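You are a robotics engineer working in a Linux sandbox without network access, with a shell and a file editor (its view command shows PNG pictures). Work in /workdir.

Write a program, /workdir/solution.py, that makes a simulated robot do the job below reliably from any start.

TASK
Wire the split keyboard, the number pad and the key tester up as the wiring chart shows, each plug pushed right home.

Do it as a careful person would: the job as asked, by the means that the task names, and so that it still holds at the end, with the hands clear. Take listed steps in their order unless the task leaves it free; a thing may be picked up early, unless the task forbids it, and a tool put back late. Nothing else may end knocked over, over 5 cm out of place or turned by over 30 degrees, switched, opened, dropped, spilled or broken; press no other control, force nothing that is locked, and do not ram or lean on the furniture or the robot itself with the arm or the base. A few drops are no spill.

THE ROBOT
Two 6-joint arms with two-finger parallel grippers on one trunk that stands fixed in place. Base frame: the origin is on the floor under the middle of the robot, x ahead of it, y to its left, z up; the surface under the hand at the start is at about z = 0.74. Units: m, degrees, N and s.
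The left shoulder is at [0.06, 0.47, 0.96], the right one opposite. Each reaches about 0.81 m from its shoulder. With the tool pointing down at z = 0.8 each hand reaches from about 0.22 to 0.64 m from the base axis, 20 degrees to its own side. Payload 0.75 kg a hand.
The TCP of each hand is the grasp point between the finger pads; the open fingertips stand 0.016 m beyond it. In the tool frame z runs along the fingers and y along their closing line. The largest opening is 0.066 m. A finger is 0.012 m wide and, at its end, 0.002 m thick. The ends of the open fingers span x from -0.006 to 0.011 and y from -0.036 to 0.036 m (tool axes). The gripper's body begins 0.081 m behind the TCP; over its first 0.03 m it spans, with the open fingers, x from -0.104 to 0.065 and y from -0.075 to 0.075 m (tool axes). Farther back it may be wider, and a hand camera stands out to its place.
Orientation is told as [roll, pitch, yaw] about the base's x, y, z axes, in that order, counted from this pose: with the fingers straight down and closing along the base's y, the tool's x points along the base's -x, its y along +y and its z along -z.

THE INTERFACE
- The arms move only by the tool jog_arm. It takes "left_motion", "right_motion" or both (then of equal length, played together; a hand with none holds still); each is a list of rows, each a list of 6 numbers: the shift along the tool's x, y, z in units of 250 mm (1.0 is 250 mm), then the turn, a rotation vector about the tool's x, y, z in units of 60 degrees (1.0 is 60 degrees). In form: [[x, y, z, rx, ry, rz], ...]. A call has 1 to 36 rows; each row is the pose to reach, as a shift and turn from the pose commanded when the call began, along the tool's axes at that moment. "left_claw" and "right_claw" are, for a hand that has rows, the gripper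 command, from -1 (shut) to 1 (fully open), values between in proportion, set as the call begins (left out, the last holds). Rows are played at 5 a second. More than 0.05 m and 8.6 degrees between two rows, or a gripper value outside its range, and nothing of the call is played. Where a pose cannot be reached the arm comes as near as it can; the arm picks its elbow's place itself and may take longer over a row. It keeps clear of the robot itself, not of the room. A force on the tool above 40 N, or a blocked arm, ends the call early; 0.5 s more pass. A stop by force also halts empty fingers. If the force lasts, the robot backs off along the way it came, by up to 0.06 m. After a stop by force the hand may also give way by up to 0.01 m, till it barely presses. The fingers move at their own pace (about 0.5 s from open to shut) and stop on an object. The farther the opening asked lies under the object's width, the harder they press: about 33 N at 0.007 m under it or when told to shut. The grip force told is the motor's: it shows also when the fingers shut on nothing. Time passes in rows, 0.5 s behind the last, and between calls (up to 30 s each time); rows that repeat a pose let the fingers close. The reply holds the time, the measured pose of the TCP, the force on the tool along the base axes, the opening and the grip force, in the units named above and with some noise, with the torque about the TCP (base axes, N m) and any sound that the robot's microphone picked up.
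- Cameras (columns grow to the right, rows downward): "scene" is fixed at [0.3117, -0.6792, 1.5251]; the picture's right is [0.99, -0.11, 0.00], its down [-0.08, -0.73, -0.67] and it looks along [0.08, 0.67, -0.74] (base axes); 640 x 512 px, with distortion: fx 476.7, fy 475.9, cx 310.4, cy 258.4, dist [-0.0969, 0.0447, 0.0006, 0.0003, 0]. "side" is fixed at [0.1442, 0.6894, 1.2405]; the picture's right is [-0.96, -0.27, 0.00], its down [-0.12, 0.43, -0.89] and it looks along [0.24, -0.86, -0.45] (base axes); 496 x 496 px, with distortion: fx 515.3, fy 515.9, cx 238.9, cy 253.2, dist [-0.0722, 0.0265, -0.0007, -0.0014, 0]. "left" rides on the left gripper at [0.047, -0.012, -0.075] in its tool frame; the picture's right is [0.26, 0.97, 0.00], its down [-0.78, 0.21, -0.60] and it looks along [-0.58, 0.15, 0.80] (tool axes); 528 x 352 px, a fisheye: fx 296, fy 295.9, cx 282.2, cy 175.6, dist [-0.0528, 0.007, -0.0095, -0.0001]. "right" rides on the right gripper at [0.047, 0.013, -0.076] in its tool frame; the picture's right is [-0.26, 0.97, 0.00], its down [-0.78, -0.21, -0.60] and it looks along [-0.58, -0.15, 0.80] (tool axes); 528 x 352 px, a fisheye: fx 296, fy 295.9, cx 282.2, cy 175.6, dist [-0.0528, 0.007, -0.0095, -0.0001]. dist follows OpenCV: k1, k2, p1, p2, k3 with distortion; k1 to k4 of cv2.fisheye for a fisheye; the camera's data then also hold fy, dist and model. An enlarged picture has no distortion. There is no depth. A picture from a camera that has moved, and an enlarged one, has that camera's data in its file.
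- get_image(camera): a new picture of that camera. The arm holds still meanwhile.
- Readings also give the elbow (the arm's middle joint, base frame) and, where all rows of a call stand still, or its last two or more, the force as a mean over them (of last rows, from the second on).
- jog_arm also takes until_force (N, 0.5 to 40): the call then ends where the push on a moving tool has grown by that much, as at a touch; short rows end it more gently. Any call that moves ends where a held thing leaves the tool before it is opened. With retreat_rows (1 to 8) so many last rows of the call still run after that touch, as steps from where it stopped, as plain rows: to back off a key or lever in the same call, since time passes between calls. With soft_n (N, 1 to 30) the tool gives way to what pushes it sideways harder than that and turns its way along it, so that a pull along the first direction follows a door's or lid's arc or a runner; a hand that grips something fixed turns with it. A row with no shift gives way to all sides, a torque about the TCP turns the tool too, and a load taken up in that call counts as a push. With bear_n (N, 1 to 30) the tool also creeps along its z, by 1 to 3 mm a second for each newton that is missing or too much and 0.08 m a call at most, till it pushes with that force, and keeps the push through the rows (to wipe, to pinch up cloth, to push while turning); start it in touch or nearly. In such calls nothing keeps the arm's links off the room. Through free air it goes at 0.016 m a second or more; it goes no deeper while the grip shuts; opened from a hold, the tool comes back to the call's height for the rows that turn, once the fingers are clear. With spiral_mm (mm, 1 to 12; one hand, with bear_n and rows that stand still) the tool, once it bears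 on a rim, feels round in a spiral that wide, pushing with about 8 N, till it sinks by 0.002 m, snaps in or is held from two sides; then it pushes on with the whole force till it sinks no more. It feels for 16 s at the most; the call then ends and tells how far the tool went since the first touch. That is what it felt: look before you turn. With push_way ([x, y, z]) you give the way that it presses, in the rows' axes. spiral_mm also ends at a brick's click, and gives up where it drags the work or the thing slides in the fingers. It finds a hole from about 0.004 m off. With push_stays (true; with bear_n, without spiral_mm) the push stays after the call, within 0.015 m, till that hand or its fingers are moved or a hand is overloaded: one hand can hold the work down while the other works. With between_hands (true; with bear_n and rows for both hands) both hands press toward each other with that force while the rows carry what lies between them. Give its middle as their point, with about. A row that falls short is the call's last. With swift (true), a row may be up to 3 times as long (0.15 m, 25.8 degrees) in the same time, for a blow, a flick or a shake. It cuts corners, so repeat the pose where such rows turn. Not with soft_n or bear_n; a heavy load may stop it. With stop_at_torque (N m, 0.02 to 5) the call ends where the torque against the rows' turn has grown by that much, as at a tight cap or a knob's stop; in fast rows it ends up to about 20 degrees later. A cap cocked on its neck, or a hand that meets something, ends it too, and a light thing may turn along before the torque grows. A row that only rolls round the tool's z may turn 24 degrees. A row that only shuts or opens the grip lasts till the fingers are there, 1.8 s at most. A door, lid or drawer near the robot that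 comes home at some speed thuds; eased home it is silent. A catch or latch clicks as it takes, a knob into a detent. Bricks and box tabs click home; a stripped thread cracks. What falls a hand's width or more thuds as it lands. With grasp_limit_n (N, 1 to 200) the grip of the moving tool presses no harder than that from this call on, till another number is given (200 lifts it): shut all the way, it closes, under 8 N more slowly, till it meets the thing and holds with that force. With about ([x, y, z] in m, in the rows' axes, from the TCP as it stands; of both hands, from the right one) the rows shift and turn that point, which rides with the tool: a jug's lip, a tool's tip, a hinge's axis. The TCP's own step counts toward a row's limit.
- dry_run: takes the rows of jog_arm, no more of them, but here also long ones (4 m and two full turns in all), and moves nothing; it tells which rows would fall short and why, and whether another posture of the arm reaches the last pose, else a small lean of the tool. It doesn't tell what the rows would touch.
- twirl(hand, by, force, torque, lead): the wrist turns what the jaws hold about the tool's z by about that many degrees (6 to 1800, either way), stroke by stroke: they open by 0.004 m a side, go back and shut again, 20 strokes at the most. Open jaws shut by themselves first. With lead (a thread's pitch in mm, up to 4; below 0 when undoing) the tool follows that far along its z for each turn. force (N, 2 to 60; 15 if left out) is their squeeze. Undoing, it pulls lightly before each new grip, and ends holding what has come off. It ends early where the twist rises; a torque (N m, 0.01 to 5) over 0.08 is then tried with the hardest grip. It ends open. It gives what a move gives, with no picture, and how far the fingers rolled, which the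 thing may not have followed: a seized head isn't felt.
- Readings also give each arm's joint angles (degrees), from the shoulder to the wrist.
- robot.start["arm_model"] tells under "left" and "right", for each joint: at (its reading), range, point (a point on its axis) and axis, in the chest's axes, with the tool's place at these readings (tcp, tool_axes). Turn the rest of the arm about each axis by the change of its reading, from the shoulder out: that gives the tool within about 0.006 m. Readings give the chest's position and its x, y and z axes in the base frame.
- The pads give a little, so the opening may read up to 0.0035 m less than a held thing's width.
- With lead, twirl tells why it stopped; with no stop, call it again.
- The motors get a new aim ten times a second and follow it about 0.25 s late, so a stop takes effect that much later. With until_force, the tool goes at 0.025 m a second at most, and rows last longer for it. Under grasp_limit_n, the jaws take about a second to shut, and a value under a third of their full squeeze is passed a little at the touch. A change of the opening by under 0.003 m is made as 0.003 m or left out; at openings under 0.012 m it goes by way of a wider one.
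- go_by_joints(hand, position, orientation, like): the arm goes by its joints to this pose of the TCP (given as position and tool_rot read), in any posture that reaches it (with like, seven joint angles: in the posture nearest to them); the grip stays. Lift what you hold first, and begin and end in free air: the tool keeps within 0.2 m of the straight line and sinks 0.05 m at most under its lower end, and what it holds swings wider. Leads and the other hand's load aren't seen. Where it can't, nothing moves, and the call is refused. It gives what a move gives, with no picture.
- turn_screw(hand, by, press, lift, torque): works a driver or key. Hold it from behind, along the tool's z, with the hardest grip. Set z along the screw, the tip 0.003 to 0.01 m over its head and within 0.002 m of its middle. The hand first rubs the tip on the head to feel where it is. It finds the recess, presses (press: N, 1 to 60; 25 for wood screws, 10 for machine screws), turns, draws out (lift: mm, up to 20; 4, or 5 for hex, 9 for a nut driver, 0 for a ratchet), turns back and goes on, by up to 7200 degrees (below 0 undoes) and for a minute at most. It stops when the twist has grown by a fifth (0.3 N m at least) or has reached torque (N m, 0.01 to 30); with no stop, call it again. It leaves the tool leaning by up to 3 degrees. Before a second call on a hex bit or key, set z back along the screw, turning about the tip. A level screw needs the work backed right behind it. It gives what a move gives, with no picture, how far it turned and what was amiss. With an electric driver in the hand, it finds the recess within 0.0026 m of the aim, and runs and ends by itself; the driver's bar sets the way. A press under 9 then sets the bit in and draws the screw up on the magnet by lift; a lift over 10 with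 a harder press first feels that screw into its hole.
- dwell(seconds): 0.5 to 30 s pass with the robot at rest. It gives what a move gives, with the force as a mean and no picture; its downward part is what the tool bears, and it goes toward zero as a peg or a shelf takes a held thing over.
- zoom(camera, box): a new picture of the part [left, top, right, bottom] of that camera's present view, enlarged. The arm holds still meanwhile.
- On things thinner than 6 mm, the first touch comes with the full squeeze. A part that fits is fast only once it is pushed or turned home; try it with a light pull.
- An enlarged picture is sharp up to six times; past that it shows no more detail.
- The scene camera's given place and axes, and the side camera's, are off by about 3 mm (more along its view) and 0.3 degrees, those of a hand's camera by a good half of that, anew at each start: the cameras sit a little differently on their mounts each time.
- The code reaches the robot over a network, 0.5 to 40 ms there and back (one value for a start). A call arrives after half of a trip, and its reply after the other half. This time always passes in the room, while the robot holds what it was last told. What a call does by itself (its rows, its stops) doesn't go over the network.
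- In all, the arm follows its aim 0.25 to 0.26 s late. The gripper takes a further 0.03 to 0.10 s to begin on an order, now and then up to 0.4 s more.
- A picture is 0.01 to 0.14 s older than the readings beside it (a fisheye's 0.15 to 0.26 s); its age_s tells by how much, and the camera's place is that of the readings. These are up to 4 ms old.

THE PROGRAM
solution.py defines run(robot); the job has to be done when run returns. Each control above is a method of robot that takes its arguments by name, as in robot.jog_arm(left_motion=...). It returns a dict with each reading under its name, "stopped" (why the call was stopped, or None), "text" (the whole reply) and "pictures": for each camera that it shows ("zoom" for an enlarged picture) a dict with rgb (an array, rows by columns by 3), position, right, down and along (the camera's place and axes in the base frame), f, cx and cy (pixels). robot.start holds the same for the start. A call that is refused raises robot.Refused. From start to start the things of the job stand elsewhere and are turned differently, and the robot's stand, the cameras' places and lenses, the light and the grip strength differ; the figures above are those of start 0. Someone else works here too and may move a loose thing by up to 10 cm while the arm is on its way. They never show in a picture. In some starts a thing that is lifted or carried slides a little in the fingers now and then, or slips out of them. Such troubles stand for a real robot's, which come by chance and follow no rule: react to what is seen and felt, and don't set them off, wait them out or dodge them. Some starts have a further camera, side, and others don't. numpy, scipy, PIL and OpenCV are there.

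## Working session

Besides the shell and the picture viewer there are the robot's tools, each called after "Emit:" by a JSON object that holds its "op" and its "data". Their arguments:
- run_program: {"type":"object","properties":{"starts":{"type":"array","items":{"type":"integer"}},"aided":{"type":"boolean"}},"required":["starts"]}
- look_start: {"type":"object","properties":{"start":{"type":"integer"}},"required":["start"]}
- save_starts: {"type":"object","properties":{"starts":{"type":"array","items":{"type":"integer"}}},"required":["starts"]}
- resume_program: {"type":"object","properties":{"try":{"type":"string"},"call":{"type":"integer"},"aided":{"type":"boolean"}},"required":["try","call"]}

Start 0 reads:
time: 0.0
left_position: [0.3155, 0.1597, 1.0312]
left_tool_rot: [0.9, 0.8, -0.2]
left_contact_force: [-0.9, 0.6, 0.2]
left_wrist_torque: [0.0, -0.01, -0.01]
left_width: 0.0659
left_grip_force: 0.0
left_joint angles: [50.5, 9.2, 0.0, 83.8, 0.1, 88.3, 50.3]
left_elbow: [0.128, 0.3879, 1.2472]
right_position: [0.3234, -0.1431, 1.037]
right_tool_rot: [-0.8, 0.7, 0.2]
right_contact_force: [0.7, -0.4, 0.2]
right_wrist_torque: [0.01, 0.04, -0.04]
right_width: 0.0659
right_grip_force: 0.0
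right_joint angles: [51.1, 12.6, 0.0, 78.0, 0.1, 90.5, 50.9]
right_elbow: [0.1381, -0.374, 1.2399]
chest position: [-0.0, 0.0001, 0.9601]
chest axes: [[1.0, 0.0, 0.0], [0.0, 1.0, 0.0], [0.0, 0.0, 1.0]]
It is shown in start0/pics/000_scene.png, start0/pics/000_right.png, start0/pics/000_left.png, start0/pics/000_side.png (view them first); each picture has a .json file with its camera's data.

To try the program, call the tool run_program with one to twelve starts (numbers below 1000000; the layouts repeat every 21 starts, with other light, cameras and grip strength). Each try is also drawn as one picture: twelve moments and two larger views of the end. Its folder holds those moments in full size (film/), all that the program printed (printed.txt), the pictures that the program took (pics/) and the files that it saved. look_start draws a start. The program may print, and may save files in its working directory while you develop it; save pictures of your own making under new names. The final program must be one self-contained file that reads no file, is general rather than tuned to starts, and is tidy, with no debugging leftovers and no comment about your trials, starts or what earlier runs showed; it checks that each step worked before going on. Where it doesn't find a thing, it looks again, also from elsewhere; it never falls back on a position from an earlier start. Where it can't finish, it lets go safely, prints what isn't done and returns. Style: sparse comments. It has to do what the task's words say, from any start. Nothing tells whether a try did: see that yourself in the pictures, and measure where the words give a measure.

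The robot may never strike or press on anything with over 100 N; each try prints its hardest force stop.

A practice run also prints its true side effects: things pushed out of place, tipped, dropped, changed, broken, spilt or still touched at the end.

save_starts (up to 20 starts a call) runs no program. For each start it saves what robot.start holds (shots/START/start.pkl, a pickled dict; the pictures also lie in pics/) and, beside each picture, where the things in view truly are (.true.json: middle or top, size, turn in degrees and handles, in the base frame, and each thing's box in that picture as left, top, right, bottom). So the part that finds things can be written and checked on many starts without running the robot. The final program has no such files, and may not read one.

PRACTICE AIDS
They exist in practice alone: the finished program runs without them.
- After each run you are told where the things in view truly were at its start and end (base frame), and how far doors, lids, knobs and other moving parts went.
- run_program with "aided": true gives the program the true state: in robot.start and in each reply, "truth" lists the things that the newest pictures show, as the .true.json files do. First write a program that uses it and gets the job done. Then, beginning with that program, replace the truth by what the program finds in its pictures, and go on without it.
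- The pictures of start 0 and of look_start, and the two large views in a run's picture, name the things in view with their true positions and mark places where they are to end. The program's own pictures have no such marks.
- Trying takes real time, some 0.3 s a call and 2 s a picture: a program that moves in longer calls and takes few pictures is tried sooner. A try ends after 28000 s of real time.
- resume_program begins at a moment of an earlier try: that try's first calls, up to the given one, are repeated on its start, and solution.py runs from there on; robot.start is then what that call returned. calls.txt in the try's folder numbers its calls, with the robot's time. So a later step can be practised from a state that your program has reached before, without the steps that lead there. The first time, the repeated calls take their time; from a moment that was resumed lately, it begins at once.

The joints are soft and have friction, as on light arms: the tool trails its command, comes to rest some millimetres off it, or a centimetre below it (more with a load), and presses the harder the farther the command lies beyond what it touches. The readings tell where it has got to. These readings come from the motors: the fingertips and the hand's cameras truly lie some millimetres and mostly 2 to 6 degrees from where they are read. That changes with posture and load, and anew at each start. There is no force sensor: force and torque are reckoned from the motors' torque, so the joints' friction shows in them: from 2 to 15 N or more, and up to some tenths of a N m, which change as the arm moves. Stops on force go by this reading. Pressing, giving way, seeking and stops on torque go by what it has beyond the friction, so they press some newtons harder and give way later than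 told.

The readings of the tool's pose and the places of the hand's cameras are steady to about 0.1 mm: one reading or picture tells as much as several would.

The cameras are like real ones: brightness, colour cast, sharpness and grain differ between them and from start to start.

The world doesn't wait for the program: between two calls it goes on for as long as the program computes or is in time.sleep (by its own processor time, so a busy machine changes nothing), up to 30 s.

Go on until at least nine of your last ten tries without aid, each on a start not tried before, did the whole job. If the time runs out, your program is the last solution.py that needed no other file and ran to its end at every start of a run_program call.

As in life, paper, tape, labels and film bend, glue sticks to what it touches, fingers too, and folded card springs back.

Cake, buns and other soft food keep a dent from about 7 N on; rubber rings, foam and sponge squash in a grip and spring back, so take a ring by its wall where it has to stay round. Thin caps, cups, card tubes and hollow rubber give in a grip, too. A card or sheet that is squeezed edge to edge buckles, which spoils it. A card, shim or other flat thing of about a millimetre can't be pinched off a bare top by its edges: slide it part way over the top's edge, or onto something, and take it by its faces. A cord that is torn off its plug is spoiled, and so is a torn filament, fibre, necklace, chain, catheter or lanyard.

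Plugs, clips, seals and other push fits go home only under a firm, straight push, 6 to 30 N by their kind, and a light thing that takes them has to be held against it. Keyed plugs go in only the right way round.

```bash
cd /workdir; ls -laR . | head -50; nproc; free -g; python3 -c "import cv2, numpy, scipy; print(cv2.__version__, numpy.__version__, scipy.__version__)"; pip list 2>/dev/null
```

```text
.:
total 16
drwxr-xr-x  4 agent agent 4096 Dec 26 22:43 .
drwxr-xr-x 22 root  root  4096 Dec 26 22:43 ..
drwxr-xr-x  2 agent agent 4096 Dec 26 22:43 pics
drwxr-xr-x  3 agent agent 4096 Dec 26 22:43 start0

./pics:
total 8
drwxr-xr-x 2 agent agent 4096 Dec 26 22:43 .
drwxr-xr-x 4 agent agent 4096 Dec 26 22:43 ..

./start0:
total 12
drwxr-xr-x 3 agent agent 4096 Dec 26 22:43 .
drwxr-xr-x 4 agent agent 4096 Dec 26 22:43 ..
drwxr-xr-x 2 agent agent 4096 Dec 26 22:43 pics

./start0/pics:
total 1468
drwxr-xr-x 2 agent agent   4096 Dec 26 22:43 .
drwxr-xr-x 3 agent agent   4096 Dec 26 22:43 ..
-rw-r--r-- 1 agent agent    274 Jan  1  1970 000_left.json
-rw-r--r-- 1 agent agent 291904 Jan  1  1970 000_left.png
-rw-r--r-- 1 agent agent    276 Jan  1  1970 000_right.json
-rw-r--r-- 1 agent agent 315685 Jan  1  1970 000_right.png
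-rw-r--r-- 1 agent agent    277 Jan  1  1970 000_scene.json
-rw-r--r-- 1 agent agent 471979 Jan  1  1970 000_scene.png
-rw-r--r-- 1 agent agent    274 Jan  1  1970 000_side.json
-rw-r--r-- 1 agent agent 385138 Jan  1  1970 000_side.png
2
               total        used        free      shared  buff/cache   available
Mem:               3           0           3           0           0           3
Swap:              0           0           0
4.12.0 2.3.5 1.16.1
```

View /workdir/start0/pics/000_scene.png

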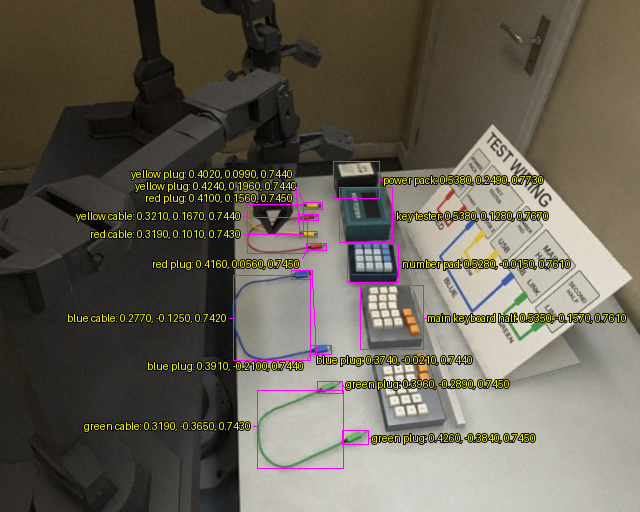

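View /workdir/start0/pics/000_right.png

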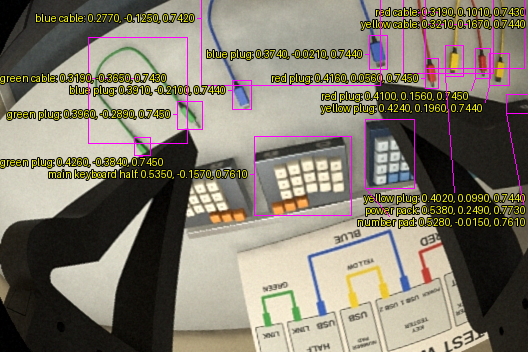

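View /workdir/start0/pics/000_left.png

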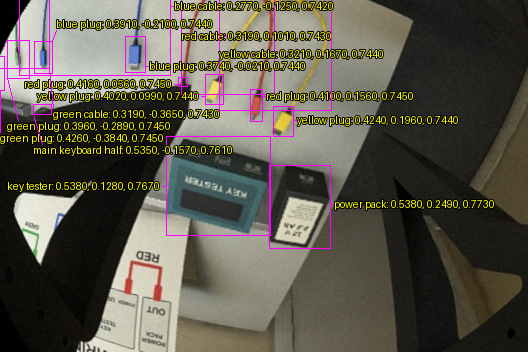

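View /workdir/start0/pics/000_side.png

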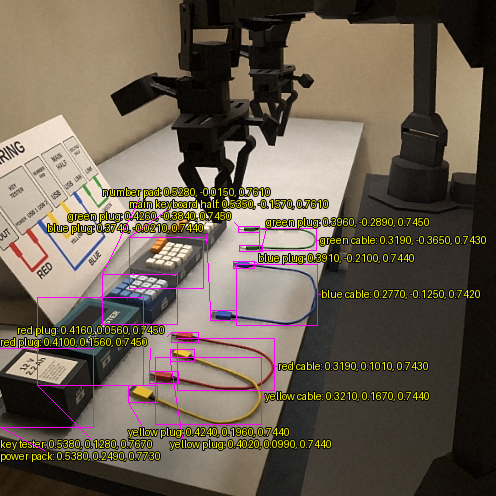

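Emit:
{"op": "save_starts", "data": {"starts": [0,1,2,3,4,5,6,7,8,9,10,11,12,13,14,15,16,17,18,19]}}

```text
shots/0: start.pkl, pics/000_scene.true.json, pics/000_right.true.json, pics/000_left.true.json, pics/000_side.true.json
shots/1: start.pkl, pics/000_scene.true.json, pics/000_right.true.json, pics/000_left.true.json, pics/000_side.true.json
shots/2: start.pkl, pics/000_scene.true.json, pics/000_right.true.json, pics/000_left.true.json, pics/000_side.true.json
shots/3: start.pkl, pics/000_scene.true.json, pics/000_right.true.json, pics/000_left.true.json, pics/000_side.true.json
shots/4: start.pkl, pics/000_scene.true.json, pics/000_right.true.json, pics/000_left.true.json, pics/000_side.true.json
shots/5: start.pkl, pics/000_scene.true.json, pics/000_right.true.json, pics/000_left.true.json, pics/000_side.true.json
shots/6: start.pkl, pics/000_scene.true.json, pics/000_right.true.json, pics/000_left.true.json, pics/000_side.true.json
shots/7: start.pkl, pics/000_scene.true.json, pics/000_right.true.json, pics/000_left.true.json, pics/000_side.true.json
shots/8: start.pkl, pics/000_scene.true.json, pics/000_right.true.json, pics/000_left.true.json, pics/000_side.true.json
shots/9: start.pkl, pics/000_scene.true.json, pics/000_right.true.json, pics/000_left.true.json, pics/000_side.true.json
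shots/10: start.pkl, pics/000_scene.true.json, pics/000_right.true.json, pics/000_left.true.json, pics/000_side.true.json
shots/11: start.pkl, pics/000_scene.true.json, pics/000_right.true.json, pics/000_left.true.json, pics/000_side.true.json
shots/12: start.pkl, pics/000_scene.true.json, pics/000_right.true.json, pics/000_left.true.json, pics/000_side.true.json
shots/13: start.pkl, pics/000_scene.true.json, pics/000_right.true.json, pics/000_left.true.json, pics/000_side.true.json
shots/14: start.pkl, pics/000_scene.true.json, pics/000_right.true.json, pics/000_left.true.json, pics/000_side.true.json
shots/15: start.pkl, pics/000_scene.true.json, pics/000_right.true.json, pics/000_left.true.json, pics/000_side.true.json
shots/16: start.pkl, pics/000_scene.true.json, pics/000_right.true.json, pics/000_left.true.json, pics/000_side.true.json
shots/17: start.pkl, pics/000_scene.true.json, pics/000_right.true.json, pics/000_left.true.json, pics/000_side.true.json
shots/18: start.pkl, pics/000_scene.true.json, pics/000_right.true.json, pics/000_left.true.json, pics/000_side.true.json
shots/19: start.pkl, pics/000_scene.true.json, pics/000_right.true.json, pics/000_left.true.json, pics/000_side.true.json
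```

```bash
cd /workdir; ls -R shots | head -40; cat shots/0/pics/*scene*.true.json; cat start0/pics/*.json
```

```text
shots:
0
1
10
11
12
13
14
15
16
17
18
19
2
3
4
5
6
7
8
9

shots/0:
pics
start.pkl

shots/0/pics:
000_left.json
000_left.png
000_left.true.json
000_right.json
000_right.png
000_right.true.json
000_scene.json
000_scene.png
000_scene.true.json
000_side.json
000_side.png
000_side.true.json

{"time_s": 0.0, "things": [{"name": "red cable", "centre": [0.319, 0.101, 0.743], "corners": [[0.273, 0.13, 0.742], [0.277, 0.067, 0.742], [0.396, 0.055, 0.745], [0.39, 0.155, 0.745]], "top_z": 0.745, "box": [247, 217, 307, 253]}, {"name": "red plug", "centre": [0.41, 0.156, 0.745], "size": [0.011, 0.011, 0.045], "yaw": -87.0, "tilt": 90, "foot_top_z": [0.74, 0.751], "box": [299, 214, 318, 220]}, {"name": "red plug", "centre": [0.416, 0.056, 0.745], "size": [0.011, 0.011, 0.045], "yaw": -87.0, "tilt": 90, "foot_top_z": [0.74, 0.751], "box": [306, 243, 326, 250]}, {"name": "yellow cable", "centre": [0.321, 0.167, 0.744], "corners": [[0.274, 0.141, 0.746], [0.384, 0.103, 0.744], [0.404, 0.2, 0.745], [0.288, 0.209, 0.742]], "top_z": 0.746, "box": [247, 204, 303, 234]}, {"name": "yellow plug", "centre": [0.424, 0.196, 0.744], "size": [0.016, 0.009, 0.044], "yaw": -102.0, "tilt": 90, "foot_top_z": [0.74, 0.749], "box": [303, 202, 322, 209]}, {"name": "yellow plug", "centre": [0.402, 0.099, 0.744], "size": [0.013, 0.008, 0.042], "yaw": -102.0, "tilt": 90, "foot_top_z": [0.74, 0.748], "box": [299, 231, 317, 237]}, {"name": "blue cable", "centre": [0.277, -0.125, 0.742], "corners": [[0.247, -0.044, 0.742], [0.255, -0.206, 0.742], [0.372, -0.211, 0.744], [0.354, -0.023, 0.744]], "top_z": 0.744, "box": [233, 275, 310, 360]}, {"name": "blue plug", "centre": [0.374, -0.021, 0.744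], "size": [0.016, 0.009, 0.044], "yaw": -85.0, "tilt": 90, "foot_top_z": [0.74, 0.749], "box": [291, 270, 312, 279]}, {"name": "blue plug", "centre": [0.391, -0.21, 0.744], "size": [0.013, 0.008, 0.042], "yaw": -84.0, "tilt": 90, "foot_top_z": [0.74, 0.748], "box": [310, 345, 331, 354]}, {"name": "green cable", "centre": [0.319, -0.365, 0.743], "corners": [[0.27, -0.339, 0.742], [0.293, -0.415, 0.742], [0.405, -0.391, 0.745], [0.375, -0.295, 0.745]], "top_z": 0.745, "box": [257, 390, 343, 468]}, {"name": "green plug", "centre": [0.396, -0.289, 0.745], "size": [0.01, 0.01, 0.049], "yaw": -73.0, "tilt": 90, "foot_top_z": [0.74, 0.75], "box": [317, 381, 342, 393]}, {"name": "green plug", "centre": [0.426, -0.384, 0.745], "size": [0.01, 0.01, 0.049], "yaw": -73.0, "tilt": 90, "foot_top_z": [0.74, 0.75], "box": [342, 430, 368, 444]}, {"name": "key tester", "centre": [0.538, 0.128, 0.767], "size": [0.13, 0.1, 0.055], "yaw": -93.0, "tilt": 0, "foot_top_z": [0.74, 0.795], "box": [339, 187, 392, 242]}, {"name": "power pack", "centre": [0.538, 0.249, 0.773], "size": [0.06, 0.1, 0.066], "yaw": -89.0, "tilt": 0, "foot_top_z": [0.74, 0.806], "box": [333, 161, 379, 198]}, {"name": "main keyboard half", "centre": [0.535, -0.157, 0.761], "size": [0.13, 0.1, 0.041], "yaw": -93.0, "tilt": 0, "foot_top_z": [0.74, 0.781], "box": [360, 285, 423, 349]}, {"name": "number pad", "centre": [0.528, -0.015, 0.761], "size": [0.088, 0.1, 0.041], "yaw": -96.0, "tilt": 0, "foot_top_z": [0.74, 0.781], "box": [347, 243, 398, 282]}]}{"position": [0.2704, 0.1456, 1.1073], "right": [-0.2524, 0.9674, 0.0199], "down": [0.785, 0.1927, 0.5888], "along": [0.5657, 0.1642, -0.8081], "f": 296.0, "cx": 282.2, "cy": 175.6, "fy": 295.9, "dist": [-0.0528, 0.007, -0.0095, -0.0001], "model": "fisheye", "age_s": 0.236}{"position":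 [0.2759, -0.1306, 1.113], "right": [0.2531, 0.9673, -0.0164], "down": [0.784, -0.1951, 0.5893], "along": [0.5669, -0.1619, -0.8077], "f": 296.0, "cx": 282.2, "cy": 175.6, "fy": 295.9, "dist": [-0.0528, 0.007, -0.0095, -0.0001], "model": "fisheye", "age_s": 0.208}{"position": [0.3117, -0.6792, 1.5251], "right": [0.9935, -0.1139, 0.0], "down": [-0.0842, -0.7343, -0.6736], "along": [0.0767, 0.6692, -0.7391], "f": 476.7, "cx": 310.4, "cy": 258.4, "fy": 475.9, "dist": [-0.0969, 0.0447, 0.0006, 0.0003, 0], "model": "radial", "age_s": 0.025}{"position": [0.1442, 0.6894, 1.2405], "right": [-0.962, -0.2732, 0.0], "down": [-0.123, 0.433, -0.893], "along": [0.2439, -0.859, -0.4501], "f": 515.3, "cx": 238.9, "cy": 253.2, "fy": 515.9, "dist": [-0.0722, 0.0265, -0.0007, -0.0014, 0], "model": "radial", "age_s": 0.018}
```

Emit:
{"op": "save_starts", "data": {"starts": [20,21,22,23,24,25,26,27,28,29,30,31,32,33,34,35,36,37,38,39]}}

```text
shots/20: start.pkl, pics/000_scene.true.json, pics/000_right.true.json, pics/000_left.true.json, pics/000_side.true.json
shots/21: start.pkl, pics/000_scene.true.json, pics/000_right.true.json, pics/000_left.true.json, pics/000_side.true.json
shots/22: start.pkl, pics/000_scene.true.json, pics/000_right.true.json, pics/000_left.true.json, pics/000_side.true.json
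shots/23: start.pkl, pics/000_scene.true.json, pics/000_right.true.json, pics/000_left.true.json, pics/000_side.true.json
shots/24: start.pkl, pics/000_scene.true.json, pics/000_right.true.json, pics/000_left.true.json, pics/000_side.true.json
shots/25: start.pkl, pics/000_scene.true.json, pics/000_right.true.json, pics/000_left.true.json, pics/000_side.true.json
shots/26: start.pkl, pics/000_scene.true.json, pics/000_right.true.json, pics/000_left.true.json, pics/000_side.true.json
shots/27: start.pkl, pics/000_scene.true.json, pics/000_right.true.json, pics/000_left.true.json, pics/000_side.true.json
shots/28: start.pkl, pics/000_scene.true.json, pics/000_right.true.json, pics/000_left.true.json, pics/000_side.true.json
shots/29: start.pkl, pics/000_scene.true.json, pics/000_right.true.json, pics/000_left.true.json, pics/000_side.true.json
shots/30: start.pkl, pics/000_scene.true.json, pics/000_right.true.json, pics/000_left.true.json, pics/000_side.true.json
shots/31: start.pkl, pics/000_scene.true.json, pics/000_right.true.json, pics/000_left.true.json, pics/000_side.true.json
shots/32: start.pkl, pics/000_scene.true.json, pics/000_right.true.json, pics/000_left.true.json, pics/000_side.true.json
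shots/33: start.pkl, pics/000_scene.true.json, pics/000_right.true.json, pics/000_left.true.json, pics/000_side.true.json
shots/34: start.pkl, pics/000_scene.true.json, pics/000_right.true.json, pics/000_left.true.json, pics/000_side.true.json
shots/35: start.pkl, pics/000_scene.true.json, pics/000_right.true.json, pics/000_left.true.json, pics/000_side.true.json
shots/36: start.pkl, pics/000_scene.true.json, pics/000_right.true.json, pics/000_left.true.json, pics/000_side.true.json
shots/37: start.pkl, pics/000_scene.true.json, pics/000_right.true.json, pics/000_left.true.json, pics/000_side.true.json
shots/38: start.pkl, pics/000_scene.true.json, pics/000_right.true.json, pics/000_left.true.json, pics/000_side.true.json
shots/39: start.pkl, pics/000_scene.true.json, pics/000_right.true.json, pics/000_left.true.json, pics/000_side.true.json
```

```bash
cd /workdir; mkdir -p work; cat > work/m.py <<'E'
import pickle, numpy as np, cv2
s=pickle.load(open('shots/0/start.pkl','rb'))
for k,v in s.items():
    if k=='pictures':
        for c,p in v.items(): print(c,{a:(b if a!='rgb' else b.shape) for a,b in p.items()})
    else: print(k,repr(v))
for grp in range(4):
    ims=[]
    for i in range(grp*6,min(grp*6+6,21)):
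        s=pickle.load(open(f'shots/{i}/start.pkl','rb'))
        im=s['pictures']['scene']['rgb'][:,:,::-1].copy()
        im=cv2.resize(im,(640,512))
        cv2.putText(im,str(i)+' '+str(list(s['pictures'].keys())),(5,20),0,0.6,(0,255,255),2)
        ims.append(im)
    while len(ims)<6: ims.append(ims[0]*0)
    cv2.imwrite(f'work/scenes{grp}.jpg',np.vstack([np.hstack(ims[:3]),np.hstack(ims[3:])]))
E
python3 work/m.py
```

```text
stopped None
text 'time: 0.0\nleft_position: [0.3155, 0.1597, 1.0312]\nleft_tool_rot: [0.9, 0.8, -0.2]\nleft_contact_force: [-0.9, 0.6, 0.2]\nleft_wrist_torque: [0.0, -0.01, -0.01]\nleft_width: 0.0659\nleft_grip_force: 0.0\nleft_joint angles: [50.5, 9.2, 0.0, 83.8, 0.1, 88.3, 50.3]\nleft_elbow: [0.128, 0.3879, 1.2472]\nright_position: [0.3234, -0.1431, 1.037]\nright_tool_rot: [-0.8, 0.7, 0.2]\nright_contact_force: [0.7, -0.4, 0.2]\nright_wrist_torque: [0.01, 0.04, -0.04]\nright_width: 0.0659\nright_grip_force: 0.0\nright_joint angles: [51.1, 12.6, 0.0, 78.0, 0.1, 90.5, 50.9]\nright_elbow: [0.1381, -0.374, 1.2399]\nchest position: [-0.0, 0.0001, 0.9601]\nchest axes: [[1.0, 0.0, 0.0], [0.0, 1.0, 0.0], [0.0, 0.0, 1.0]]'
time 0.0
left_position [0.3155, 0.1597, 1.0312]
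left_tool_rot [0.9, 0.8, -0.2]
left_contact_force [-0.9, 0.6, 0.2]
left_wrist_torque [0.0, -0.01, -0.01]
left_width 0.0659
left_grip_force 0.0
left_joint angles [50.5, 9.2, 0.0, 83.8, 0.1, 88.3, 50.3]
left_elbow [0.128, 0.3879, 1.2472]
right_position [0.3234, -0.1431, 1.037]
right_tool_rot [-0.8, 0.7, 0.2]
right_contact_force [0.7, -0.4, 0.2]
right_wrist_torque [0.01, 0.04, -0.04]
right_width 0.0659
right_grip_force 0.0
right_joint angles [51.1, 12.6, 0.0, 78.0, 0.1, 90.5, 50.9]
right_elbow [0.1381, -0.374, 1.2399]
chest position [-0.0, 0.0001, 0.9601]
chest axes [[1.0, 0.0, 0.0], [0.0, 1.0, 0.0], [0.0, 0.0, 1.0]]
scene {'position': array([ 0.3117, -0.6792,  1.5251]), 'right': array([ 0.9935, -0.1139,  0.    ]), 'down': array([-0.0842, -0.7343, -0.6736]), 'along': array([ 0.0767,  0.6692, -0.7391]), 'f': 476.7, 'cx': 310.4, 'cy': 258.4, 'fy': 475.9, 'dist': array([-0.0969,  0.0447,  0.0006,  0.0003,  0.    ]), 'model': 'radial', 'age_s': 0.025, 'rgb': (512, 640, 3)}
right {'position': array([ 0.2759, -0.1306,  1.113 ]), 'right': array([ 0.2531,  0.9673, -0.0164]), 'down': array([ 0.784 , -0.1951,  0.5893]), 'along': array([ 0.5669, -0.1619, -0.8077]), 'f': 296.0, 'cx': 282.2, 'cy': 175.6, 'fy': 295.9, 'dist': array([-0.0528,  0.007 , -0.0095, -0.0001]), 'model': 'fisheye', 'age_s': 0.208, 'rgb': (352, 528, 3)}
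left {'position': array([0.2704, 0.1456, 1.1073]), 'right': array([-0.2524,  0.9674,  0.0199]), 'down': array([0.785 , 0.1927, 0.5888]), 'along': array([ 0.5657,  0.1642, -0.8081]), 'f': 296.0, 'cx': 282.2, 'cy': 175.6, 'fy': 295.9, 'dist': array([-0.0528,  0.007 , -0.0095, -0.0001]), 'model': 'fisheye', 'age_s': 0.236, 'rgb': (352, 528, 3)}
side {'position': array([0.1442, 0.6894, 1.2405]), 'right': array([-0.962 , -0.2732,  0.    ]), 'down': array([-0.123,  0.433, -0.893]), 'along': array([ 0.2439, -0.859 , -0.4501]), 'f': 515.3, 'cx': 238.9, 'cy': 253.2, 'fy': 515.9, 'dist': array([-0.0722,  0.0265, -0.0007, -0.0014,  0.    ]), 'model': 'radial', 'age_s': 0.018, 'rgb': (496, 496, 3)}
arm_model {'left': {'at': [50.5, 9.18, 0.0, 83.8, 0.06, 88.26, 50.27], 'range': [[-175.0, 175.0], [-104.0, 70.0], [0.0, 0.0], [2.0, 178.0], [-175.0, 175.0], [-105.0, 126.0], [-175.0, 175.0]], 'point': [[0.06, 0.47, -0.0481], [0.06, 0.47, 0.0], [0.06, 0.47, 0.0], [0.1278, 0.3877, 0.2867], [0.2549, 0.2336, 0.2762], [0.3184, 0.1565, 0.271], [0.3169, 0.1582, 0.1663]], 'axis': [[0.0, 0.0, -1.0], [0.7716, 0.636, 0.0], [0.0, 0.0, 0.0], [0.7716, 0.636, 0.0], [-0.6352, 0.7706, 0.0521], [0.7716, 0.6361, -0.0011], [0.0147, -0.0161, 0.9998]], 'slides': [False, False, False, False, False, False, False], 'tcp': [0.3155, 0.1597, 0.0713], 'tool_axes': [[-0.9999, 0.0031, 0.0139], [0.0033, 0.9999, 0.016], [-0.0139, 0.0161, -0.9998]]}, 'right': {'at': [51.11, 12.61, 0.0, 77.96, 0.07, 90.54, 50.89], 'range': [[-175.0, 175.0], [-104.0, 70.0], [0.0, 0.0], [2.0, 178.0], [-175.0, 175.0], [-105.0, 126.0], [-175.0, 175.0]], 'point': [[0.06, -0.47, -0.048], [0.06, -0.47, 0.0], [0.06, -0.47, 0.0], [0.1376, -0.3738, 0.2798], [0.2632, -0.2181, 0.2778], [0.3259, -0.1403, 0.2767], [0.3246, -0.1418, 0.172]], 'axis': [[0.0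, 0.0, 1.0], [-0.7784, 0.6278, 0.0], [0.0, 0.0, 0.0], [-0.7784, 0.6278, 0.0], [0.6277, 0.7784, -0.01], [-0.7784, 0.6278, 0.0012], [-0.0131, -0.0143, -0.9998]], 'slides': [False, False, False, False, False, False, False], 'tcp': [0.3234, -0.1431, 0.077], 'tool_axes': [[-0.9999, -0.0031, 0.0124], [-0.0033, 0.9999, -0.0143], [-0.0123, -0.0143, -0.9998]]}}
```

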